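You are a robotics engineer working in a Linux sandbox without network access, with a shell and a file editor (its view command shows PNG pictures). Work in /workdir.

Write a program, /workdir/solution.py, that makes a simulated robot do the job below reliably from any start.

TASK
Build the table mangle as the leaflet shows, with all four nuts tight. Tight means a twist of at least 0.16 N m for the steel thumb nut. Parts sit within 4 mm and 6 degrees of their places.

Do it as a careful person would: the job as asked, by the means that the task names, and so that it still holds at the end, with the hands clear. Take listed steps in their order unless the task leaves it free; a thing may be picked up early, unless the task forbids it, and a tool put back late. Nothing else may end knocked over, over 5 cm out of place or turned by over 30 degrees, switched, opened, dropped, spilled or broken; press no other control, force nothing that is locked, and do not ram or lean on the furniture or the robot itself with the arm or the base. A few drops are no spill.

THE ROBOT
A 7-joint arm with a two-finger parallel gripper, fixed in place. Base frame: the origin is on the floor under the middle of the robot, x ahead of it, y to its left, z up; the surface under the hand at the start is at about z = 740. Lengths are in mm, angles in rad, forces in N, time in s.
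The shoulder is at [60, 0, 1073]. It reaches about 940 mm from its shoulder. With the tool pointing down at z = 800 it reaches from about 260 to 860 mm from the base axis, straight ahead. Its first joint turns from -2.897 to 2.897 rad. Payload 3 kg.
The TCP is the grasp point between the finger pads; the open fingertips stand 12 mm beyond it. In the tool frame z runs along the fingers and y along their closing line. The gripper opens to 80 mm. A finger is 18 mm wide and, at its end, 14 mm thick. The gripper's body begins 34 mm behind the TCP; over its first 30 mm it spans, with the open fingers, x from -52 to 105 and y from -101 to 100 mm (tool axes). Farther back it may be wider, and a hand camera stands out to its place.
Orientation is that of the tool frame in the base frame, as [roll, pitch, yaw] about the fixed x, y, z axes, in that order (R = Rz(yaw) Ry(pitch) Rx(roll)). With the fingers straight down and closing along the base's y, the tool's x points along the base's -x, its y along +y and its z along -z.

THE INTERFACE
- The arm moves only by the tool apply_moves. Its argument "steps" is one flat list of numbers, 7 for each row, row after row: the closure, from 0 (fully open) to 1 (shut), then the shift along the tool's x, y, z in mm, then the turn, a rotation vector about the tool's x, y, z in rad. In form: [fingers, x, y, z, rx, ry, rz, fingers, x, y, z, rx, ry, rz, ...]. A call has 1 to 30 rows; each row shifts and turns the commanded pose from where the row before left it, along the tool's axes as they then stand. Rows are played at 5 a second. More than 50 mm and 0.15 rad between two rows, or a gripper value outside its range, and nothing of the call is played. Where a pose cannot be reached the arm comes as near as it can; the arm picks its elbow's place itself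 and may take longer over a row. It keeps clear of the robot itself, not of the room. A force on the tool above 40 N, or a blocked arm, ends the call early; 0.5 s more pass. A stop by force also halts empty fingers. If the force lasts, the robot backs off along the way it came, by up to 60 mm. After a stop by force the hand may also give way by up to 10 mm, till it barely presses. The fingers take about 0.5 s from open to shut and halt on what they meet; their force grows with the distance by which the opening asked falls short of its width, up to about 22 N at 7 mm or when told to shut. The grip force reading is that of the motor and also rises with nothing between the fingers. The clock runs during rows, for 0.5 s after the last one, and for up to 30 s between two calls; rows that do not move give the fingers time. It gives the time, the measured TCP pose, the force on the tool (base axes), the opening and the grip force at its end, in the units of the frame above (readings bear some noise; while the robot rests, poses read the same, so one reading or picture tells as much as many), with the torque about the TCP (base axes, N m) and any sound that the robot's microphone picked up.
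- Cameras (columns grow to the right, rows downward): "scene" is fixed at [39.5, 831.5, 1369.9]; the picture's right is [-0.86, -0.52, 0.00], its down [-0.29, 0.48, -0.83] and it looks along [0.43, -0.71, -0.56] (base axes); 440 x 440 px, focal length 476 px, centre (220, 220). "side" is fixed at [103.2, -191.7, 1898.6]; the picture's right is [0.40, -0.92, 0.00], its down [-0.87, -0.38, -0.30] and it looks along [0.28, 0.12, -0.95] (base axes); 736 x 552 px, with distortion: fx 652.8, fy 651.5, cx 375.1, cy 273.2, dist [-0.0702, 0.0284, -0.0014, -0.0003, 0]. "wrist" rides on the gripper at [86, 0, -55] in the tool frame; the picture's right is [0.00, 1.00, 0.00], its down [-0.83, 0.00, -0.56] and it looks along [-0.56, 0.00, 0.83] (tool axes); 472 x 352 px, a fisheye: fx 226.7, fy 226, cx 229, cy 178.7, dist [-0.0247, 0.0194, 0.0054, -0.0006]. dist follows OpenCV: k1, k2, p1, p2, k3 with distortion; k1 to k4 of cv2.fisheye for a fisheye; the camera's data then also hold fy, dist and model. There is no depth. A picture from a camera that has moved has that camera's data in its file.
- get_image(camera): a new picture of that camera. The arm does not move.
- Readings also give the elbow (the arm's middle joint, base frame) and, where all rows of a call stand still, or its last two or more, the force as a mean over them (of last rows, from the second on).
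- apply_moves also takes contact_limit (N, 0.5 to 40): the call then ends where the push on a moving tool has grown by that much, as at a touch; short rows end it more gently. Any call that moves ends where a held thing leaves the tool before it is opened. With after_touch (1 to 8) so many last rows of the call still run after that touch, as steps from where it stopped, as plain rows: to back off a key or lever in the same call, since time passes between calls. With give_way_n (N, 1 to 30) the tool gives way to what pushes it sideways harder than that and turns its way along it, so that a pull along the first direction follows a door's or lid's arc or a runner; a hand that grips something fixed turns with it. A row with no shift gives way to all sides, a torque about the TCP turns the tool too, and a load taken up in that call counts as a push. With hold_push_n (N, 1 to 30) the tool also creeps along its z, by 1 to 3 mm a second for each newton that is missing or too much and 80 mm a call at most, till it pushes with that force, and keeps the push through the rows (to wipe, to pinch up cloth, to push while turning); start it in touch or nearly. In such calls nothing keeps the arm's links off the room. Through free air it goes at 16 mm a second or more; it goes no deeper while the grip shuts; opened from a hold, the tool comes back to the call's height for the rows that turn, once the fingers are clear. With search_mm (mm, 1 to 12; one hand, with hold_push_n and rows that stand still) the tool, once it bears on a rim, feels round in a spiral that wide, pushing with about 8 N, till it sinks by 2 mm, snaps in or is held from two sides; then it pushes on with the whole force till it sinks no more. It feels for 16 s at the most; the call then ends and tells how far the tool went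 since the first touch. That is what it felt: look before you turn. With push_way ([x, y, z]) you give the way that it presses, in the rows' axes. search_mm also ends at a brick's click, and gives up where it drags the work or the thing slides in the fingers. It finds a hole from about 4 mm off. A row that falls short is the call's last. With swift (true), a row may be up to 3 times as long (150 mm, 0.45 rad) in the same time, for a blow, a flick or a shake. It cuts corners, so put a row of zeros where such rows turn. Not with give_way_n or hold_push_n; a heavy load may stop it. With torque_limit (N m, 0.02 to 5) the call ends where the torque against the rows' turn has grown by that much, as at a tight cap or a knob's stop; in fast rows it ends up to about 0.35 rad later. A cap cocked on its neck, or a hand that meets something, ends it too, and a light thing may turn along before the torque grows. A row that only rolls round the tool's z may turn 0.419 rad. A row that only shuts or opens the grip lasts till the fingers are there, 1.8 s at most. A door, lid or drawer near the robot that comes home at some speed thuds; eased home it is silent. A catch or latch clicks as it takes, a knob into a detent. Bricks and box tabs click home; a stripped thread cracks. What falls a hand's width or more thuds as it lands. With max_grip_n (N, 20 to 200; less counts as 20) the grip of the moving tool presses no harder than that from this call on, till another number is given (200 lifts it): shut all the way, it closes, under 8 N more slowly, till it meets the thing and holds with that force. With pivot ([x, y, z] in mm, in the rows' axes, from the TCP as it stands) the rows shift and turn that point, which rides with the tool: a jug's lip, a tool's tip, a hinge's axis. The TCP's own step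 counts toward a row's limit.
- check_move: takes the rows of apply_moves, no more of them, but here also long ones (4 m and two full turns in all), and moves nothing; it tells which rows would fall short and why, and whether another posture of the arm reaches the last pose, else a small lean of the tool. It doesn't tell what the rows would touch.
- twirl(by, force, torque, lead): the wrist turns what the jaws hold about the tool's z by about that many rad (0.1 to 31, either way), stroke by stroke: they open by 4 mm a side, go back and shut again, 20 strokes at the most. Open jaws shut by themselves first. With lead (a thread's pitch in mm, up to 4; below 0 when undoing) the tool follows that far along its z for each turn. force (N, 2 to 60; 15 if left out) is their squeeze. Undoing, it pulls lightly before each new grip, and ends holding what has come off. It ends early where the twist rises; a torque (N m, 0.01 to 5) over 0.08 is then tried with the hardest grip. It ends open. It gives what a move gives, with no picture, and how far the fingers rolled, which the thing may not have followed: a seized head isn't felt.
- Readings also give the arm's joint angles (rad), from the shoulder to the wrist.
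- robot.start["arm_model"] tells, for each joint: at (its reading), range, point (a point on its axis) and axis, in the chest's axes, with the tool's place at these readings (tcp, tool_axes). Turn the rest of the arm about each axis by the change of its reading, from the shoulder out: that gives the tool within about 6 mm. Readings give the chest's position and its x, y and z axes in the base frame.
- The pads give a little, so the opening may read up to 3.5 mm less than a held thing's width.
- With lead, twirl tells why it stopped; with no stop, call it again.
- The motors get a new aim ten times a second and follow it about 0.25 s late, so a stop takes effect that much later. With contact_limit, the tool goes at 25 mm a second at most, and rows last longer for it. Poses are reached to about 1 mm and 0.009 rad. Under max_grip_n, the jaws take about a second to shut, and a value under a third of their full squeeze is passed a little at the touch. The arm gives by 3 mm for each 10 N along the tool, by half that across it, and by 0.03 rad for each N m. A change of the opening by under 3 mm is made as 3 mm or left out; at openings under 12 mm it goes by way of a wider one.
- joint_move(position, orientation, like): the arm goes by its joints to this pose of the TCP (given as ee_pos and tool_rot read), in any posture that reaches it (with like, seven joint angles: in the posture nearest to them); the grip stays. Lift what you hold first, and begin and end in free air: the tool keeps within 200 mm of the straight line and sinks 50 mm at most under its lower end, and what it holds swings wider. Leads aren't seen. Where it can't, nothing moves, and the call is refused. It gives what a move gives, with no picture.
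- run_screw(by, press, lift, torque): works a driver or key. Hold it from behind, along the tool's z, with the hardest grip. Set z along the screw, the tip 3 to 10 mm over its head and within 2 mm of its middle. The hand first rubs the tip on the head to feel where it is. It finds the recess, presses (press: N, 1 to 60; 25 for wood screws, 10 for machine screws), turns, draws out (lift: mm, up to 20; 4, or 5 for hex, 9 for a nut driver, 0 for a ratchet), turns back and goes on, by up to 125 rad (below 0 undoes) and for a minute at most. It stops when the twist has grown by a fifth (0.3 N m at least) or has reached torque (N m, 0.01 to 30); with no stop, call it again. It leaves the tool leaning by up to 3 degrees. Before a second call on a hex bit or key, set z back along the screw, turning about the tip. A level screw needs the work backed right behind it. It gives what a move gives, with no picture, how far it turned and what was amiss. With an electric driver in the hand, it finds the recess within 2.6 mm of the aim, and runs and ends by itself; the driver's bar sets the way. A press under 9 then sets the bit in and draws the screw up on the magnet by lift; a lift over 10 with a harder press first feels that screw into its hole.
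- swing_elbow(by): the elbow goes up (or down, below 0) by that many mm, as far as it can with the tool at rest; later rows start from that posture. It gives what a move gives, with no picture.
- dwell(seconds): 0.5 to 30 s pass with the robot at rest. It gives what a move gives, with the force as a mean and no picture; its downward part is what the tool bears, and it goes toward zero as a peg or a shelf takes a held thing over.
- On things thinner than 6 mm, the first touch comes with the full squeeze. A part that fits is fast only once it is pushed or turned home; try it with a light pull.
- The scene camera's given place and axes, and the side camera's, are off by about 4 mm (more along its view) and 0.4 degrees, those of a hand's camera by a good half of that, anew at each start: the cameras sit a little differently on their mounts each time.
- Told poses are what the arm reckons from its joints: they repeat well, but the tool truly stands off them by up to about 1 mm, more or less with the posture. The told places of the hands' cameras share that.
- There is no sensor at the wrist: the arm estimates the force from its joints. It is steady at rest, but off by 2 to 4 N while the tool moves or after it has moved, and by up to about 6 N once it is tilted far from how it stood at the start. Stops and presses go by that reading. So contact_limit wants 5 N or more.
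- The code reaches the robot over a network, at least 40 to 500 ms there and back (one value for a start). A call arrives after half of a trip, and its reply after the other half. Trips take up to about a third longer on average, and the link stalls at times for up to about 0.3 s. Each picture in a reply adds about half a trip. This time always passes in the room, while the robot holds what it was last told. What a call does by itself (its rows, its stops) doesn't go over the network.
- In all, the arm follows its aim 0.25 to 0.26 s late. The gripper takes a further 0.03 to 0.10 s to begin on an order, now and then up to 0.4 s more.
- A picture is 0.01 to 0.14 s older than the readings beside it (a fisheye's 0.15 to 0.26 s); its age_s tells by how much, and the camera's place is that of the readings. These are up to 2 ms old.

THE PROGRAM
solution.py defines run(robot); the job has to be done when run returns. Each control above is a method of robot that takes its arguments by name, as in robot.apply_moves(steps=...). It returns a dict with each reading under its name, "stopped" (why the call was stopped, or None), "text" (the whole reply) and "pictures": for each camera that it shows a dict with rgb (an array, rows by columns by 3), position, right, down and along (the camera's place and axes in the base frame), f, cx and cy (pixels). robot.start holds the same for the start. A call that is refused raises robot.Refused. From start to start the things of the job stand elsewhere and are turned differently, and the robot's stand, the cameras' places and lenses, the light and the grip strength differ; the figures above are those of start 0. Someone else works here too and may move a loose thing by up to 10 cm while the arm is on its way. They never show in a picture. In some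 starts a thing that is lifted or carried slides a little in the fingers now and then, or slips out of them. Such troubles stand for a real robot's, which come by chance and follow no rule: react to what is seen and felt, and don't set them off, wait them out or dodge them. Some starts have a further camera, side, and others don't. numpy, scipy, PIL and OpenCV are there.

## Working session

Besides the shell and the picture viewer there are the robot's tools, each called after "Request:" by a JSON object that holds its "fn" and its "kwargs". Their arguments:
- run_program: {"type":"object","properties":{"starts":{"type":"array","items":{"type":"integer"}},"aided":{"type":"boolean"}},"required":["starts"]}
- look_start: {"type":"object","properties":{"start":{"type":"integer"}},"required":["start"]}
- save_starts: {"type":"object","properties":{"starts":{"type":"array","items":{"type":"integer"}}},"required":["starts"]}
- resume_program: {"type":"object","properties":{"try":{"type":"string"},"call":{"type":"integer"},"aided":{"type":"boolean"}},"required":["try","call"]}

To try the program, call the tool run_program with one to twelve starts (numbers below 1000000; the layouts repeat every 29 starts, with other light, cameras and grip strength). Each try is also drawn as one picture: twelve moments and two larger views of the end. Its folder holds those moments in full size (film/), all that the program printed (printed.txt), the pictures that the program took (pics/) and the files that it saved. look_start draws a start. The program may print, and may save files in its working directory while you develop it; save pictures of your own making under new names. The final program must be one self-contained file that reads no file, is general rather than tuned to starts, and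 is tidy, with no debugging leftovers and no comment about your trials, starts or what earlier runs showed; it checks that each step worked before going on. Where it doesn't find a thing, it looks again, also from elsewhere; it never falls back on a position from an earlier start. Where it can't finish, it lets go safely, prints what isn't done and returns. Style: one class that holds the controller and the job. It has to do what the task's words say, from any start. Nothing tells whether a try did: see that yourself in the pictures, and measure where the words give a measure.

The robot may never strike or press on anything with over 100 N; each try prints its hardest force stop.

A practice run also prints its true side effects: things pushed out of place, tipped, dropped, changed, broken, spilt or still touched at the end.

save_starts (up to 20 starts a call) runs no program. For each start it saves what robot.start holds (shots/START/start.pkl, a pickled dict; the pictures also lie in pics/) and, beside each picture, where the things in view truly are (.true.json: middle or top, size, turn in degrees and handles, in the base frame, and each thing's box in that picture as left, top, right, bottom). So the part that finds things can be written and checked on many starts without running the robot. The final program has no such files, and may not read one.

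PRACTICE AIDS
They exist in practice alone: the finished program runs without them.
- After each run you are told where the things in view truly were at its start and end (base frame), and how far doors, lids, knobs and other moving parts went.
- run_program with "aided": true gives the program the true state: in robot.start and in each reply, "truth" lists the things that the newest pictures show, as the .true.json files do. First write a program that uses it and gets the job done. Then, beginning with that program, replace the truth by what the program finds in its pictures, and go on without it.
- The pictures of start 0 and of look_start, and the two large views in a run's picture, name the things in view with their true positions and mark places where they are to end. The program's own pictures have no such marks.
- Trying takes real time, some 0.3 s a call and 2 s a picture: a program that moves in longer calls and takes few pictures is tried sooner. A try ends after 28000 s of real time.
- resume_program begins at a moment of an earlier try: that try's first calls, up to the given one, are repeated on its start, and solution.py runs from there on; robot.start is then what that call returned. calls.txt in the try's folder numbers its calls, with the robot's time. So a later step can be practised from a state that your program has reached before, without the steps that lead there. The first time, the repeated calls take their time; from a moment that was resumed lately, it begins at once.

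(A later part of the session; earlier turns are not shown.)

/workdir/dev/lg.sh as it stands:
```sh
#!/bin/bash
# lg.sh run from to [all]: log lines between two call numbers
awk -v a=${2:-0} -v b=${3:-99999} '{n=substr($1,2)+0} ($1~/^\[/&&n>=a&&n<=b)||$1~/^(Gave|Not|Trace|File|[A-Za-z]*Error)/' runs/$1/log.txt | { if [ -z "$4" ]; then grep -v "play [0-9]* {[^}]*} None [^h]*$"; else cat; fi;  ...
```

Request:
{"fn": "run_program", "kwargs": {"starts": [320,321,323,324,326,327,328,331,333,336,342,345], "aided": true}}

```text
start 320: the program ran to its end; ended at 2049 s after 765 calls; force stops 0; side effects: none; picture: runs/024_start320/film.png
truly, at the start (base frame, mm): black bearing middle [440.0, -440.0, 752.0], turned -17.0 degrees; black bearing middle [621.0, -286.0, 752.0], turned -157.0 degrees; cream bearing middle [522.0, -389.0, 760.0], turned -94.0 degrees; cream bearing middle [498.0, -65.0, 760.0], turned 123.0 degrees; pressure pad middle [797.0, -98.0, 747.0], turned 85.0 degrees; pressure pad middle [644.0, -47.0, 747.0], turned 162.0 degrees; brass bridge middle [456.0, -141.0, 745.0], turned 47.0 degrees; brass bridge middle [414.0, -16.0, 745.0], turned -160.0 degrees; red buffer middle [588.0, 47.0, 749.0], turned -51.0 degrees; red buffer middle [528.0, -202.0, 749.0], turned 60.0 degrees; red buffer middle [515.0, -305.0, 749.0], turned -116.0 degrees; red buffer middle [675.0, 25.0, 749.0], turned -146.0 degrees; crank roller middle [163.0, -553.0, 784.0], turned -135.0 degrees; plain roller middle [69.0, -615.0, 784.0], turned -135.0 degrees; drip pan middle [317.0, -126.0, 749.0], turned -140.0 degrees; feed board middle [174.0, -342.0, 747.0], turned 69.0 degrees
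truly, at the end (base frame, mm): black bearing middle [271.0, -428.0, 792.0], turned 45.0 degrees; black bearing middle [427.0, -272.0, 792.0], turned -135.0 degrees; cream bearing middle [272.0, -427.0, 825.0], turned -135.0 degrees; cream bearing middle [428.0, -271.0, 825.0], turned 45.0 degrees; pressure pad middle [428.0, -271.0, 852.0], turned 45.0 degrees; pressure pad middle [271.0, -426.0, 852.0], turned 45.0 degrees; brass bridge middle [427.0, -271.0, 882.0], turned 45.0 degrees; brass bridge middle [271.0, -426.0, 882.0], turned -135.0 degrees; red buffer middle [409.0, -254.0, 868.0], turned -115.0 degrees; red buffer middle [290.0, -445.0, 868.0], turned 23.0 degrees; red buffer middle [253.0, -408.0, 868.0], turned 138.0 degrees; red buffer middle [445.0, -289.0, 868.0], turned 158.0 degrees; crank roller middle [333.0, -365.0, 798.0], turned 135.0 degrees; plain roller middle [351.0, -349.0, 838.0], turned -45.0 degrees; drip pan middle [349.0, -349.0, 761.0], turned -135.0 degrees; feed board middle [311.0, -310.0, 809.0], turned 45.0 degrees
calls | 765 | real 1748 cpu 145 | [762] Done

start 321: the program ran to its end; ended at 1999 s after 767 calls; force stops 0; side effects: none; picture: runs/024_start321/film.png
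truly, at the start (base frame, mm): black bearing middle [715.0, 325.0, 752.0], turned -113.0 degrees; black bearing middle [397.0, 429.0, 752.0], turned 148.0 degrees; cream bearing middle [751.0, 73.0, 760.0], turned 34.0 degrees; cream bearing middle [503.0, 386.0, 760.0], turned 113.0 degrees; pressure pad middle [591.0, 307.0, 747.0], turned 41.0 degrees; pressure pad middle [780.0, 417.0, 747.0], turned -120.0 degrees; brass bridge middle [461.0, 581.0, 745.0], turned 6.0 degrees; brass bridge middle [467.0, 504.0, 745.0], turned -102.0 degrees; red buffer middle [569.0, 468.0, 749.0], turned 173.0 degrees; red buffer middle [398.0, 560.0, 749.0], turned 22.0 degrees; red buffer middle [381.0, 307.0, 749.0], turned 23.0 degrees; red buffer middle [516.0, 256.0, 749.0], turned 162.0 degrees; crank roller middle [606.0, -226.0, 784.0], turned -90.0 degrees; plain roller middle [584.0, -336.0, 784.0], turned -90.0 degrees; drip pan middle [435.0, 187.0, 749.0], turned -73.0 degrees; feed board middle [406.0, -34.0, 747.0], turned 100.0 degrees
truly, at the end (base frame, mm): black bearing middle [594.0, -61.0, 792.0], turned -90.0 degrees; black bearing middle [594.0, 160.0, 792.0], turned 90.0 degrees; cream bearing middle [595.0, -60.0, 825.0], turned 90.0 degrees; cream bearing middle [595.0, 161.0, 825.0], turned 90.0 degrees; pressure pad middle [593.0, -60.0, 852.0], turned -90.0 degrees; pressure pad middle [594.0, 161.0, 852.0], turned -90.0 degrees; brass bridge middle [593.0, 161.0, 882.0], turned -90.0 degrees; brass bridge middle [593.0, -59.0, 882.0], turned -90.0 degrees; red buffer middle [568.0, 161.0, 868.0], turned 110.0 degrees; red buffer middle [568.0, -60.0, 868.0], turned -66.0 degrees; red buffer middle [621.0, 160.0, 868.0], turned -47.0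 degrees; red buffer middle [620.0, -59.0, 868.0], turned 85.0 degrees; crank roller middle [594.0, 28.0, 798.0], turned 180.0 degrees; plain roller middle [595.0, 52.0, 838.0], turned 0.0 degrees; drip pan middle [594.0, 50.0, 761.0], turned -90.0 degrees; feed board middle [539.0, 51.0, 809.0], turned 90.0 degrees
calls | 767 | real 1678 cpu 136 | [764] Done

start 323: the program ran to its end; ended at 2106 s after 715 calls; force stops 0; side effects: none; picture: runs/024_start323/film.png
truly, at the start (base frame, mm): black bearing middle [679.0, 73.0, 752.0], turned 20.0 degrees; black bearing middle [557.0, 322.0, 752.0], turned 23.0 degrees; cream bearing middle [640.0, 296.0, 760.0], turned -38.0 degrees; cream bearing middle [526.0, 495.0, 760.0], turned -103.0 degrees; pressure pad middle [341.0, 569.0, 747.0], turned 105.0 degrees; pressure pad middle [708.0, 456.0, 747.0], turned -31.0 degrees; brass bridge middle [435.0, 387.0, 745.0], turned -111.0 degrees; brass bridge middle [412.0, 548.0, 745.0], turned -179.0 degrees; red buffer middle [616.0, 408.0, 749.0], turned -31.0 degrees; red buffer middle [562.0, 572.0, 749.0], turned 121.0 degrees; red buffer middle [405.0, 127.0, 749.0], turned -91.0 degrees; red buffer middle [333.0, 386.0, 749.0], turned -124.0 degrees; crank roller middle [556.0, -176.0, 784.0], turned -90.0 degrees; plain roller middle [534.0, -286.0, 784.0], turned -90.0 degrees; drip pan middle [382.0, 277.0, 749.0], turned -9.0 degrees; feed board middle [413.0, -23.0, 747.0], turned 111.0 degrees
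truly, at the end (base frame, mm): black bearing middle [545.0, 211.0, 792.0], turned -90.0 degrees; black bearing middle [544.0, -10.0, 792.0], turned -90.0 degrees; cream bearing middle [545.0, -11.0, 825.0], turned -90.0 degrees; cream bearing middle [545.0, 210.0, 825.0], turned -90.0 degrees; pressure pad middle [545.0, 210.0, 852.0], turned 90.0 degrees; pressure pad middle [543.0, -10.0, 852.0], turned -90.0 degrees; brass bridge middle [543.0, -10.0, 882.0], turned -90.0 degrees; brass bridge middle [545.0, 209.0, 882.0], turned 90.0 degrees; red buffer middle [518.0, -10.0, 868.0], turned -78.0 degrees; red buffer middle [571.0, 209.0, 868.0], turned 46.0 degrees; red buffer middle [571.0, -10.0, 868.0], turned -114.0 degrees; red buffer middle [519.0, 210.0, 868.0], turned 158.0 degrees; crank roller middle [544.0, 77.0, 798.0], turned 180.0 degrees; plain roller middle [545.0, 101.0, 838.0], turned 0.0 degrees; drip pan middle [545.0, 99.0, 761.0], turned 90.0 degrees; feed board middle [489.0, 100.0, 809.0], turned -90.0 degrees
calls | 715 | real 1769 cpu 130 | [712] Done

start 324: the program ran to its end; ended at 1848 s after 707 calls; force stops 0; side effects: none; picture: runs/024_start324/film.png
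truly, at the start (base frame, mm): black bearing middle [213.0, 743.0, 752.0], turned -176.0 degrees; black bearing middle [40.0, 463.0, 752.0], turned 75.0 degrees; cream bearing middle [131.0, 658.0, 760.0], turned 19.0 degrees; cream bearing middle [350.0, 638.0, 760.0], turned -167.0 degrees; pressure pad middle [3.0, 730.0, 747.0], turned -64.0 degrees; pressure pad middle [149.0, 818.0, 747.0], turned 26.0 degrees; brass bridge middle [-86.0, 674.0, 745.0], turned -15.0 degrees; brass bridge middle [78.0, 594.0, 745.0], turned 76.0 degrees; red buffer middle [206.0, 370.0, 749.0], turned -46.0 degrees; red buffer middle [184.0, 293.0, 749.0], turned 150.0 degrees; red buffer middle [12.0, 550.0, 749.0], turned -81.0 degrees; red buffer middle [136.0, 440.0, 749.0], turned 142.0 degrees; crank roller middle [553.0, 233.0, 784.0], turned -45.0 degrees; plain roller middle [615.0, 140.0, 784.0], turned -45.0 degrees; drip pan middle [185.0, 556.0, 749.0], turned -134.0 degrees; feed board middle [299.0, 228.0, 747.0], turned -69.0 degrees
truly, at the end (base frame, mm): black bearing middle [272.0, 497.0, 792.0], turned 135.0 degrees; black bearing middle [427.0, 341.0, 792.0], turned -45.0 degrees; cream bearing middle [272.0, 498.0, 825.0], turned -45.0 degrees; cream bearing middle [428.0, 343.0, 825.0], turned 135.0 degrees; pressure pad middle [272.0, 497.0, 852.0], turned 135.0 degrees; pressure pad middle [427.0, 342.0, 852.0], turned -45.0 degrees; brass bridge middle [271.0, 498.0, 882.0], turned -45.0 degrees; brass bridge middle [427.0, 342.0, 882.0], turned -45.0 degrees; red buffer middle [290.0, 517.0, 868.0], turned -104.0 degrees; red buffer middle [446.0, 361.0, 868.0], turned 157.0 degrees; red buffer middle [254.0, 479.0, 868.0], turned -158.0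 degrees; red buffer middle [409.0, 324.0, 868.0], turned 58.0 degrees; crank roller middle [365.0, 404.0, 798.0], turned -135.0 degrees; plain roller middle [350.0, 421.0, 838.0], turned 45.0 degrees; drip pan middle [349.0, 419.0, 761.0], turned -45.0 degrees; feed board middle [311.0, 381.0, 809.0], turned -44.0 degrees
calls | 707 | real 1579 cpu 115 | [704] Done

start 326: the program ran to its end; ended at 2116 s after 687 calls; force stops 0; side effects: none; picture: runs/024_start326/film.png
truly, at the start (base frame, mm): black bearing middle [588.0, 540.0, 752.0], turned -136.0 degrees; black bearing middle [332.0, 649.0, 752.0], turned -11.0 degrees; cream bearing middle [172.0, 456.0, 760.0], turned 19.0 degrees; cream bearing middle [481.0, 577.0, 760.0], turned -6.0 degrees; pressure pad middle [59.0, 538.0, 747.0], turned -146.0 degrees; pressure pad middle [413.0, 632.0, 747.0], turned 130.0 degrees; brass bridge middle [184.0, 609.0, 745.0], turned -174.0 degrees; brass bridge middle [249.0, 373.0, 745.0], turned 35.0 degrees; red buffer middle [285.0, 303.0, 749.0], turned 134.0 degrees; red buffer middle [141.0, 728.0, 749.0], turned -114.0 degrees; red buffer middle [264.0, 667.0, 749.0], turned 96.0 degrees; red buffer middle [133.0, 667.0, 749.0], turned -93.0 degrees; crank roller middle [694.0, 233.0, 784.0], turned -45.0 degrees; plain roller middle [757.0, 140.0, 784.0], turned -45.0 degrees; drip pan middle [330.0, 408.0, 749.0], turned -58.0 degrees; feed board middle [420.0, 196.0, 747.0], turned -43.0 degrees
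truly, at the end (base frame, mm): black bearing middle [569.0, 342.0, 792.0], turned 135.0 degrees; black bearing middle [413.0, 498.0, 792.0], turned -46.0 degrees; cream bearing middle [412.0, 498.0, 825.0], turned -45.0 degrees; cream bearing middle [569.0, 342.0, 825.0], turned -45.0 degrees; pressure pad middle [412.0, 497.0, 852.0], turned 135.0 degrees; pressure pad middle [568.0, 342.0, 852.0], turned 135.0 degrees; brass bridge middle [412.0, 497.0, 882.0], turned 135.0 degrees; brass bridge middle [568.0, 341.0, 882.0], turned -45.0 degrees; red buffer middle [431.0, 516.0, 868.0], turned 113.0 degrees; red buffer middle [394.0, 479.0, 868.0], turned -174.0 degrees; red buffer middle [550.0, 323.0, 868.0], turned 50.0 degrees; red buffer middle [586.0, 360.0, 868.0], turned -134.0 degrees; crank roller middle [507.0, 404.0, 798.0], turned -135.0 degrees; plain roller middle [490.0, 421.0, 838.0], turned 45.0 degrees; drip pan middle [491.0, 420.0, 761.0], turned 135.0 degrees; feed board middle [452.0, 381.0, 809.0], turned -45.0 degrees
calls | 687 | real 1651 cpu 107 | [684] Done

start 327: the program ran to its end; ended at 1932 s after 700 calls; force stops 1, the hardest at 40 N; side effects: none; picture: runs/024_start327/film.png
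truly, at the start (base frame, mm): black bearing middle [648.0, -185.0, 752.0], turned -176.0 degrees; black bearing middle [486.0, -428.0, 752.0], turned 173.0 degrees; cream bearing middle [516.0, -99.0, 760.0], turned -125.0 degrees; cream bearing middle [546.0, 43.0, 760.0], turned 156.0 degrees; pressure pad middle [575.0, -284.0, 747.0], turned -76.0 degrees; pressure pad middle [717.0, 62.0, 747.0], turned -110.0 degrees; brass bridge middle [623.0, 129.0, 745.0], turned 99.0 degrees; brass bridge middle [685.0, -317.0, 745.0], turned 79.0 degrees; red buffer middle [535.0, 133.0, 749.0], turned 165.0 degrees; red buffer middle [564.0, -64.0, 749.0], turned -76.0 degrees; red buffer middle [527.0, -180.0, 749.0], turned -129.0 degrees; red buffer middle [680.0, -96.0, 749.0], turned 66.0 degrees; crank roller middle [198.0, -518.0, 784.0], turned -135.0 degrees; plain roller middle [104.0, -580.0, 784.0], turned -135.0 degrees; drip pan middle [355.0, -128.0, 749.0], turned -133.0 degrees; feed board middle [183.0, -242.0, 747.0], turned -151.0 degrees
truly, at the end (base frame, mm): black bearing middle [306.0, -392.0, 792.0], turned 46.0 degrees; black bearing middle [462.0, -236.0, 792.0], turned -135.0 degrees; cream bearing middle [307.0, -392.0, 825.0], turned -135.0 degrees; cream bearing middle [463.0, -236.0, 825.0], turned 45.0 degrees; pressure pad middle [306.0, -392.0, 852.0], turned -135.0 degrees; pressure pad middle [462.0, -236.0, 852.0], turned -135.0 degrees; brass bridge middle [462.0, -236.0, 882.0], turned 45.0 degrees; brass bridge middle [306.0, -391.0, 882.0], turned 45.0 degrees; red buffer middle [481.0, -254.0, 868.0], turned 85.0 degrees; red buffer middle [289.0, -374.0, 868.0], turned -164.0 degrees; red buffer middle [325.0,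 -410.0, 868.0], turned -54.0 degrees; red buffer middle [444.0, -218.0, 868.0], turned 7.0 degrees; crank roller middle [368.0, -330.0, 798.0], turned 135.0 degrees; plain roller middle [386.0, -313.0, 838.0], turned -45.0 degrees; drip pan middle [385.0, -315.0, 761.0], turned -135.0 degrees; feed board middle [345.0, -275.0, 809.0], turned -135.0 degrees
calls | 700 | real 1631 cpu 109 | [697] Done

start 328: the program ran to its end; ended at 1827 s after 682 calls; force stops 0; side effects: none; picture: runs/024_start328/film.png
truly, at the start (base frame, mm): black bearing middle [651.0, 327.0, 752.0], turned -25.0 degrees; black bearing middle [380.0, 554.0, 752.0], turned 156.0 degrees; cream bearing middle [572.0, 473.0, 760.0], turned 153.0 degrees; cream bearing middle [228.0, 484.0, 760.0], turned -21.0 degrees; pressure pad middle [104.0, 555.0, 747.0], turned 54.0 degrees; pressure pad middle [265.0, 771.0, 747.0], turned -175.0 degrees; brass bridge middle [173.0, 400.0, 745.0], turned -80.0 degrees; brass bridge middle [462.0, 706.0, 745.0], turned 68.0 degrees; red buffer middle [270.0, 665.0, 749.0], turned 56.0 degrees; red buffer middle [477.0, 485.0, 749.0], turned -121.0 degrees; red buffer middle [485.0, 534.0, 749.0], turned -153.0 degrees; red buffer middle [279.0, 572.0, 749.0], turned -113.0 degrees; crank roller middle [730.0, 127.0, 784.0], turned -45.0 degrees; plain roller middle [792.0, 34.0, 784.0], turned -45.0 degrees; drip pan middle [321.0, 264.0, 749.0], turned 135.0 degrees; feed board middle [477.0, 84.0, 747.0], turned -51.0 degrees
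truly, at the end (base frame, mm): black bearing middle [604.0, 236.0, 792.0], turned 135.0 degrees; black bearing middle [449.0, 392.0, 792.0], turned 136.0 degrees; cream bearing middle [449.0, 393.0, 825.0], turned 135.0 degrees; cream bearing middle [605.0, 237.0, 825.0], turned -45.0 degrees; pressure pad middle [449.0, 392.0, 852.0], turned -45.0 degrees; pressure pad middle [604.0, 236.0, 852.0], turned 135.0 degrees; brass bridge middle [447.0, 391.0, 882.0], turned -45.0 degrees; brass bridge middle [604.0, 235.0, 882.0], turned -45.0 degrees; red buffer middle [467.0, 410.0, 868.0], turned 16.0 degrees; red buffer middle [623.0, 255.0, 868.0], turned -106.0 degrees; red buffer middle [585.0, 218.0, 868.0], turned -168.0 degrees; red buffer middle [430.0, 374.0, 868.0], turned -157.0 degrees; crank roller middle [542.0, 299.0, 798.0], turned -135.0 degrees; plain roller middle [526.0, 316.0, 838.0], turned 45.0 degrees; drip pan middle [528.0, 313.0, 764.0], turned 135.0 degrees; feed board middle [488.0, 275.0, 809.0], turned 135.0 degrees
calls | 682 | real 1576 cpu 121 | [679] Done

start 331: the program ran to its end; ended at 1816 s after 745 calls; force stops 0; side effects: none; picture: runs/024_start331/film.png
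truly, at the start (base frame, mm): black bearing middle [525.0, 327.0, 752.0], turned -119.0 degrees; black bearing middle [598.0, 603.0, 752.0], turned -67.0 degrees; cream bearing middle [549.0, 522.0, 760.0], turned 82.0 degrees; cream bearing middle [349.0, 465.0, 760.0], turned -6.0 degrees; pressure pad middle [675.0, 293.0, 747.0], turned 168.0 degrees; pressure pad middle [668.0, 169.0, 747.0], turned -44.0 degrees; brass bridge middle [337.0, 357.0, 745.0], turned 171.0 degrees; brass bridge middle [690.0, 377.0, 745.0], turned -116.0 degrees; red buffer middle [340.0, 555.0, 749.0], turned -109.0 degrees; red buffer middle [513.0, 392.0, 749.0], turned 84.0 degrees; red buffer middle [484.0, 585.0, 749.0], turned 31.0 degrees; red buffer middle [675.0, 457.0, 749.0], turned 12.0 degrees; crank roller middle [556.0, -176.0, 784.0], turned -90.0 degrees; plain roller middle [534.0, -286.0, 784.0], turned -90.0 degrees; drip pan middle [363.0, 210.0, 749.0], turned 96.0 degrees; feed board middle [377.0, 57.0, 747.0], turned 180.0 degrees
truly, at the end (base frame, mm): black bearing middle [544.0, 210.0, 792.0], turned -90.0 degrees; black bearing middle [544.0, -9.0, 792.0], turned -90.0 degrees; cream bearing middle [544.0, -10.0, 825.0], turned 90.0 degrees; cream bearing middle [544.0, 210.0, 825.0], turned -90.0 degrees; pressure pad middle [544.0, 210.0, 852.0], turned 91.0 degrees; pressure pad middle [544.0, -11.0, 852.0], turned -90.0 degrees; brass bridge middle [545.0, 210.0, 882.0], turned 90.0 degrees; brass bridge middle [544.0, -11.0, 882.0], turned -90.0 degrees; red buffer middle [570.0, -9.0, 868.0], turned 158.0 degrees; red buffer middle [570.0, 210.0, 868.0], turned 23.0 degrees; red buffer middle [518.0, -10.0, 868.0], turned -67.0 degrees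; red buffer middle [518.0, 210.0, 868.0], turned -45.0 degrees; crank roller middle [544.0, 77.0, 798.0], turned 180.0 degrees; plain roller middle [544.0, 101.0, 838.0], turned 0.0 degrees; drip pan middle [544.0, 100.0, 761.0], turned 90.0 degrees; feed board middle [489.0, 99.0, 809.0], turned -90.0 degrees
calls | 745 | real 1623 cpu 133 | Gave up: no way to look at the mangle. | Not built in: feed board

start 333: the program ran to its end; ended at 1956 s after 760 calls; force stops 1, the hardest at 40 N; side effects: none; picture: runs/024_start333/film.png
truly, at the start (base frame, mm): black bearing middle [311.0, 534.0, 752.0], turned 137.0 degrees; black bearing middle [357.0, 430.0, 752.0], turned -70.0 degrees; cream bearing middle [598.0, 392.0, 760.0], turned 176.0 degrees; cream bearing middle [262.0, 320.0, 760.0], turned 84.0 degrees; pressure pad middle [429.0, 733.0, 747.0], turned -82.0 degrees; pressure pad middle [215.0, 593.0, 747.0], turned -69.0 degrees; brass bridge middle [456.0, 517.0, 745.0], turned -26.0 degrees; brass bridge middle [118.0, 525.0, 745.0], turned 133.0 degrees; red buffer middle [171.0, 337.0, 749.0], turned 28.0 degrees; red buffer middle [314.0, 353.0, 749.0], turned 143.0 degrees; red buffer middle [331.0, 619.0, 749.0], turned 100.0 degrees; red buffer middle [196.0, 466.0, 749.0], turned -77.0 degrees; crank roller middle [730.0, 127.0, 784.0], turned -45.0 degrees; plain roller middle [792.0, 34.0, 784.0], turned -45.0 degrees; drip pan middle [354.0, 252.0, 749.0], turned 56.0 degrees; feed board middle [480.0, 151.0, 747.0], turned 164.0 degrees
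truly, at the end (base frame, mm): black bearing middle [448.0, 392.0, 792.0], turned 135.0 degrees; black bearing middle [604.0, 236.0, 792.0], turned 135.0 degrees; cream bearing middle [448.0, 392.0, 825.0], turned 135.0 degrees; cream bearing middle [604.0, 236.0, 825.0], turned 135.0 degrees; pressure pad middle [604.0, 235.0, 852.0], turned -45.0 degrees; pressure pad middle [448.0, 391.0, 852.0], turned -45.0 degrees; brass bridge middle [604.0, 235.0, 882.0], turned -45.0 degrees; brass bridge middle [447.0, 391.0, 882.0], turned 135.0 degrees; red buffer middle [467.0, 410.0, 868.0], turned -24.0 degrees; red buffer middle [585.0, 217.0, 868.0], turned 132.0 degrees; red buffer middle [622.0, 255.0, 868.0], turned 10.0 degrees; red buffer middle [430.0, 373.0, 868.0], turned -112.0 degrees; crank roller middle [541.0, 298.0, 798.0], turned 45.0 degrees; plain roller middle [527.0, 315.0, 838.0], turned 45.0 degrees; drip pan middle [526.0, 315.0, 761.0], turned 135.0 degrees; feed board middle [487.0, 275.0, 809.0], turned -45.0 degrees
calls | 760 | real 1635 cpu 131 | [757] Done

start 336: the program ran to its end; ended at 429 s after 201 calls; force stops 0; side effects: none; picture: runs/024_start336/film.png
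truly, at the start (base frame, mm): black bearing middle [350.0, 302.0, 752.0], turned -79.0 degrees; black bearing middle [645.0, 214.0, 752.0], turned -82.0 degrees; cream bearing middle [661.0, 71.0, 760.0], turned -160.0 degrees; cream bearing middle [512.0, 273.0, 760.0], turned 103.0 degrees; pressure pad middle [564.0, 389.0, 747.0], turned 20.0 degrees; pressure pad middle [641.0, 332.0, 747.0], turned -41.0 degrees; brass bridge middle [446.0, 513.0, 745.0], turned -178.0 degrees; brass bridge middle [476.0, 333.0, 745.0], turned 109.0 degrees; red buffer middle [463.0, 408.0, 749.0], turned 22.0 degrees; red buffer middle [354.0, 388.0, 749.0], turned -174.0 degrees; red buffer middle [317.0, 240.0, 749.0], turned -140.0 degrees; red buffer middle [318.0, 80.0, 749.0], turned 105.0 degrees; crank roller middle [556.0, -226.0, 784.0], turned -90.0 degrees; plain roller middle [534.0, -336.0, 784.0], turned -90.0 degrees; drip pan middle [402.0, 151.0, 749.0], turned 100.0 degrees; feed board middle [380.0, -46.0, 747.0], turned -99.0 degrees
truly, at the end (base frame, mm): black bearing middle [422.0, 264.0, 752.0], turned 71.0 degrees; black bearing middle [544.0, 159.0, 792.0], turned 89.0 degrees; cream bearing middle [661.0, 71.0, 760.0], turned -160.0 degrees; cream bearing middle [512.0, 273.0, 760.0], turned 103.0 degrees; pressure pad middle [564.0, 389.0, 747.0], turned 20.0 degrees; pressure pad middle [641.0, 332.0, 747.0], turned -41.0 degrees; brass bridge middle [446.0, 513.0, 745.0], turned -178.0 degrees; brass bridge middle [476.0, 333.0, 745.0], turned 109.0 degrees; red buffer middle [463.0, 408.0, 749.0], turned 22.0 degrees; red buffer middle [354.0, 388.0, 749.0], turned -174.0 degrees; red buffer middle [317.0, 240.0, 749.0], turned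 -140.0 degrees; red buffer middle [318.0, 80.0, 749.0], turned 105.0 degrees; crank roller middle [556.0, -226.0, 784.0], turned -90.0 degrees; plain roller middle [534.0, -336.0, 784.0], turned -90.0 degrees; drip pan middle [402.0, 151.0, 749.0], turned 100.0 degrees; feed board middle [380.0, -46.0, 747.0], turned -99.0 degrees
calls | 201 | real 598 cpu 174 | Gave up: the black bearing cannot be taken up. | Not built in: black bearing, drip pan, crank roller, cream bearing, cream bearing, plain roller, pressure pad,

start 342: the program ran to its end; ended at 2140 s after 705 calls; force stops 0; side effects: none; picture: runs/024_start342/film.png
truly, at the start (base frame, mm): black bearing middle [834.0, -32.0, 752.0], turned 0.0 degrees; black bearing middle [771.0, 99.0, 752.0], turned -171.0 degrees; cream bearing middle [528.0, 320.0, 760.0], turned -158.0 degrees; cream bearing middle [709.0, 174.0, 760.0], turned -103.0 degrees; pressure pad middle [836.0, 226.0, 747.0], turned -20.0 degrees; pressure pad middle [745.0, 346.0, 747.0], turned -44.0 degrees; brass bridge middle [632.0, 425.0, 745.0], turned -51.0 degrees; brass bridge middle [586.0, 226.0, 745.0], turned -53.0 degrees; red buffer middle [601.0, -2.0, 749.0], turned -73.0 degrees; red buffer middle [630.0, 300.0, 749.0], turned -108.0 degrees; red buffer middle [608.0, 165.0, 749.0], turned 113.0 degrees; red buffer middle [466.0, 375.0, 749.0], turned 17.0 degrees; crank roller middle [706.0, -326.0, 784.0], turned -90.0 degrees; plain roller middle [684.0, -436.0, 784.0], turned -90.0 degrees; drip pan middle [534.0, 68.0, 749.0], turned -89.0 degrees; feed board middle [529.0, -149.0, 747.0], turned -102.0 degrees
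truly, at the end (base frame, mm): black bearing middle [695.0, 60.0, 792.0], turned -89.0 degrees; black bearing middle [694.0, -160.0, 792.0], turned 90.0 degrees; cream bearing middle [694.0, 60.0, 825.0], turned 90.0 degrees; cream bearing middle [694.0, -159.0, 825.0], turned -90.0 degrees; pressure pad middle [694.0, -160.0, 852.0], turned 90.0 degrees; pressure pad middle [693.0, 60.0, 852.0], turned -90.0 degrees; brass bridge middle [694.0, -160.0, 882.0], turned -90.0 degrees; brass bridge middle [693.0, 60.0, 882.0], turned -90.0 degrees; red buffer middle [668.0, -161.0, 868.0], turned 131.0 degrees; red buffer middle [669.0, 60.0, 868.0], turned -157.0 degrees; red buffer middle [721.0, -161.0, 868.0], turned 48.0 degrees; red buffer middle [720.0, 61.0, 868.0], turned -48.0 degrees; crank roller middle [694.0, -72.0, 798.0], turned 180.0 degrees; plain roller middle [695.0, -49.0, 838.0], turned 0.0 degrees; drip pan middle [694.0, -50.0, 761.0], turned -90.0 degrees; feed board middle [639.0, -51.0, 809.0], turned -91.0 degrees
calls | 705 | real 1763 cpu 106 | [702] Done

start 345: the program ran to its end; ended at 1812 s after 669 calls; force stops 0; side effects: none; picture: runs/024_start345/film.png
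truly, at the start (base frame, mm): black bearing middle [632.0, 273.0, 752.0], turned -179.0 degrees; black bearing middle [602.0, 413.0, 752.0], turned -150.0 degrees; cream bearing middle [380.0, 523.0, 760.0], turned -84.0 degrees; cream bearing middle [251.0, 470.0, 760.0], turned 45.0 degrees; pressure pad middle [128.0, 583.0, 747.0], turned 128.0 degrees; pressure pad middle [371.0, 648.0, 747.0], turned 123.0 degrees; brass bridge middle [453.0, 419.0, 745.0], turned -117.0 degrees; brass bridge middle [371.0, 372.0, 745.0], turned -126.0 degrees; red buffer middle [169.0, 366.0, 749.0], turned 89.0 degrees; red buffer middle [97.0, 400.0, 749.0], turned -154.0 degrees; red buffer middle [230.0, 319.0, 749.0], turned -104.0 degrees; red buffer middle [139.0, 426.0, 749.0], turned -127.0 degrees; crank roller middle [730.0, 56.0, 784.0], turned -45.0 degrees; plain roller middle [792.0, -37.0, 784.0], turned -45.0 degrees; drip pan middle [301.0, 214.0, 749.0], turned -67.0 degrees; feed board middle [493.0, 61.0, 747.0], turned -40.0 degrees
truly, at the end (base frame, mm): black bearing middle [447.0, 321.0, 792.0], turned -45.0 degrees; black bearing middle [604.0, 165.0, 792.0], turned -45.0 degrees; cream bearing middle [604.0, 166.0, 825.0], turned -45.0 degrees; cream bearing middle [448.0, 321.0, 825.0], turned -45.0 degrees; pressure pad middle [604.0, 165.0, 852.0], turned 135.0 degrees; pressure pad middle [447.0, 321.0, 852.0], turned 135.0 degrees; brass bridge middle [603.0, 166.0, 882.0], turned 135.0 degrees; brass bridge middle [448.0, 320.0, 882.0], turned -45.0 degrees; red buffer middle [467.0, 340.0, 868.0], turned 44.0 degrees; red buffer middle [623.0, 184.0, 868.0], turned 147.0 degrees; red buffer middle [429.0, 303.0, 868.0], turned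 -154.0 degrees; red buffer middle [586.0, 147.0, 868.0], turned -158.0 degrees; crank roller middle [542.0, 227.0, 798.0], turned -135.0 degrees; plain roller middle [525.0, 245.0, 838.0], turned 45.0 degrees; drip pan middle [526.0, 242.0, 761.0], turned -45.0 degrees; feed board middle [487.0, 203.0, 809.0], turned 135.0 degrees
calls | 669 | real 1568 cpu 114 | [666] Done
```

```bash
cd /workdir; for r in runs/024*; do echo "== $r"; awk '/STEP/{k=$3" "$4" "$5} /SETBACK/{print $1,k,":",substr($0,index($0,"SETBACK")+8,70)}' $r/log.txt | uniq -f1 -c; done; dev/lg.sh 024_start336 54 201 | grep -v "play" | cut -c1-130 | uniq -f1 | head -70
```

```text
== runs/024_start320
      1 [258] 5 cream bearing : the cream bearing is not where it was
== runs/024_start321
      1 [280] 7 pressure pad : stopped in row 11: the held thing left the tool; the commanded pose is
      1 [337] 8 pressure pad : stopped in row 8: the held thing left the tool; the commanded pose is 
      1 [359] 8 pressure pad : stopped in row 5: the held thing left the tool; the commanded pose is 
      1 [620] 17 thumb nut : stopped in row 6: the held thing left the tool; the commanded pose is 
== runs/024_start323
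      1 [77] 0 black bearing : the black bearing is not where it was
      1 [88] 0 black bearing : stopped in row 5: the held thing left the tool; the commanded pose is 
== runs/024_start324
      1 [82] 1 black bearing : the black bearing is not where it was
      1 [304] 8 pressure pad : the pressure pad is not where it was
      1 [420] 12 red buffer : stopped in row 6: the held thing left the tool; the commanded pose is 
      1 [533] 15 thumb nut : stopped in row 3: the held thing left the tool; the commanded pose is 
== runs/024_start326
      1 [455] 12 red buffer : the red buffer is not where it was
== runs/024_start327
      1 [246] 7 pressure pad : stopped in row 14: the held thing left the tool; the commanded pose is
      1 [491] 15 thumb nut : stopped in row 19: the held thing left the tool; the commanded pose is
== runs/024_start328
== runs/024_start331
      1 [267] 7 pressure pad : stopped in row 6: the held thing left the tool; the commanded pose is 
     10 [660] 19 feed board : no way to look at the mangle
== runs/024_start333
      1 [165] 3 crank roller : stopped in row 7: the held thing left the tool; the commanded pose is 
      1 [398] 11 red buffer : stopped in row 1: the force on the tool passed its limit at 40 N (the 
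      1 [404] 11 red buffer : the red buffer is not where it was
      1 [648] 18 thumb nut : stopped in row 4: the held thing left the tool; the commanded pose is 
      1 [722] 19 feed board : stopped in row 5: the held thing left the tool; the commanded pose is 
== runs/024_start336
      1 [83] 0 black bearing : stopped in row 6: the held thing left the tool; the commanded pose is 
     10 [135] 1 black bearing : the black bearing cannot be taken up
== runs/024_start342
== runs/024_start345
[54] found crank roller 1.21 False [534. -227. 783.3] [0. -0. 1.]
[54] found plain roller 1.14 False [533.9 -337.2 782.6] [-0. -0. 1.]
[54] found feed board 1.28 False [380.4 -46.4 747. ] [0. 0. 1.]
[54] found drip pan 0.93 False [401.5 150.2 749. ] [0. 0. 1.]
[54] found pressure pad 1.37 False [641.2 330.1 746.4] [0. 0. 1.]
[54] found pressure pad 1.34 False [564.2 387. 746.8] [0. 0. 1.]
[54] found brass bridge 1.31 False [446.4 511.1 744.5] [0. 0. 1.]
[54] found brass bridge 1.33 False [476.1 331.6 744.9] [0. 0. 1.]
[54] found red buffer 1.23 False [318.5 79.2 748.8] [0. 0. 1.]
[54] found red buffer 1.23 False [354.5 386.5 748.8] [0. 0. 1.]
[54] found red buffer 1.26 False [463.1 406.6 748.7] [0. 0. 1.]
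[54] found red buffer 1.10 False [316.7 238.8 748.8] [0. 0. 1.]
[54] found cream bearing 1.09 False [511.8 272.3 760.1] [0. 0. 1.]
[54] found cream bearing 1.14 False [660.7 69.7 760.1] [0. 0. 1.]
[54] found black bearing 1.24 False [645.2 212.3 752.3] [0. 0. 1.]
[54] found black bearing 1.20 False [349.6 301. 752.1] [0. -0. 1.]
[54] found thumb nut 1.15 False [529.1 -130.5 747.5] [0. 0. 1.]
[54] found thumb nut 1.08 False [351.9 -213.8 747.6] [0. 0. 1.]
[54] found thumb nut 1.06 False [305.7 -76.9 748. ] [0. 0. 1.]
[54] found thumb nut 1.03 False [356.3 -362.4 747.9] [0. 0. 1.]
[54] STEP 0 black bearing clock 66.1
[54] CLEAR thumb nut
[54] TAKE thumb nut [-13.4 -179.2 8.2] w 25.7 40 lean 0 cost 4.4
[59] hover 0.92 0.69 [-0.6 -1.2 -0. ]
[66] LAY thumb nut [-130. -220. 8.7] [0. 0. 1.]
[70] TAKE black bearing [-195.5 251.2 12.8] w 24.0 38 lean 0 cost 0.4
[75] hover 1.24 0.90 [0.3 -1.3 -0.2]
[83] setback in install
[83] SETBACK row 6: the held thing left the tool
[91] found black bearing 0.98 False [421.8 262.5 752.2] [0. -1. -0.]
[91] TAKE black bearing [100.6 164.3 13. ] w 24.0 38 lean 15 cost 2.5
[96] hover 1.18 0.88 [-0.1 -0.1 -0.2]
[103] LAY black bearing [-170. 280. 12.7] [0. 0. 1.]
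[109] TAKE black bearing [-170. 280. 12.7] w 24.0 31 lean 0 cost 1.5
[114] hover 1.22 0.89 [0.4 -0.1 -0. ]
[123] hold 0.82 n85 [-0.3 0.1 -0.3] [0. -0.4 -0. ]
[123] slid 0.83 n85 [-0.3 0.1 -0.3] [0. -0.4 -0. ]
[123] base 0.72 n230 [-0.2 0. -0.2]
[126] let go at 24.738005156303984
[128] feel None [-0.8 -0.2 -80.5] [-1.0, -1.0, -80.2]
[135] seat 0.72 first 0.72 rest 0.33 n105 [0.3 -0.4 -0.3] 1.0 deg match 0.8
[135] STEP 1 black bearing clock 227.6
[135] SETBACK the black bearing cannot be taken up
[142] found black bearing 0.95 False [421.5 262.4 752. ] [0. -1. -0.]
[142] SETBACK the black bearing cannot be taken up
[149] found black bearing 0.98 False [421.2 262.3 751.8] [0. -1. -0.]
[149] SETBACK the black bearing cannot be taken up
[156] found black bearing 0.97 False [421.4 262.3 752. ] [0. -1. -0.]
[156] SETBACK the black bearing cannot be taken up
[163] found black bearing 0.98 False [421.5 262.5 752.1] [0. -1. -0.]
[163] SETBACK the black bearing cannot be taken up
[170] found black bearing 0.99 False [421.3 262.2 752. ] [0. 1. 0.]
[170] SETBACK the black bearing cannot be taken up
[177] found black bearing 0.95 False [421.8 262.5 751.9] [0. -1. -0.]
[177] SETBACK the black bearing cannot be taken up
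[184] found black bearing 0.97 False [421.4 262.7 752. ] [0. 1. 0.]
[184] SETBACK the black bearing cannot be taken up
[191] found black bearing 0.97 False [421.6 262.5 752. ] [0. -1. -0.]
[191] SETBACK the black bearing cannot be taken up
[198] found black bearing 0.97 False [421.4 262.4 751.9] [0. -1. -0.]
[198] SETBACK the black bearing cannot be taken up
Gave up: the black bearing cannot be taken up.
Not built in: black bearing, drip pan, crank roller, cream bearing, cream bearing, plain roller, pressure pad, pressure pad, red b
```

```bash
cd /workdir; ls; ls runs | tail -20; wc -l dev/src/*.py; cat dev/lg.sh
```

```text
__pycache__
dev
pics
runs
shots
solution.py
start0
view
022_start309
022_start310
022_start311
022_start312
022_start314
022_start315
022_start318
023_start300
024_start320
024_start321
024_start323
024_start324
024_start326
024_start327
024_start328
024_start331
024_start333
024_start336
024_start342
024_start345
  202 dev/src/a_geometry.py
  151 dev/src/b_models.py
  164 dev/src/c_vision.py
  259 dev/src/d_detect.py
  171 dev/src/e_arm.py
  150 dev/src/f_grips.py
  680 dev/src/g_job.py
 1777 total
#!/bin/bash
# lg.sh run from to [all]: log lines between two call numbers
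awk -v a=${2:-0} -v b=${3:-99999} '{n=substr($1,2)+0} ($1~/^\[/&&n>=a&&n<=b)||$1~/^(Gave|Not|Trace|File|[A-Za-z]*Error)/' runs/$1/log.txt | { if [ -z "$4" ]; then grep -v "play [0-9]* {[^}]*} None [^h]*$"; else cat; fi; } | sed -e "s/stopped in row/row/; s/the force on the tool changed by as much as was asked; the commanded pose now lies on the row's line, as far along as the tool got/TOUCH/; s/; the commanded pose is now the measured one//; s/(the readings are from after the stop)//; s/{'contact_limit': \([0-9]*\)}/L\1/; s/  */ /g; s/\[ /[/g" | cut -c1-170
```

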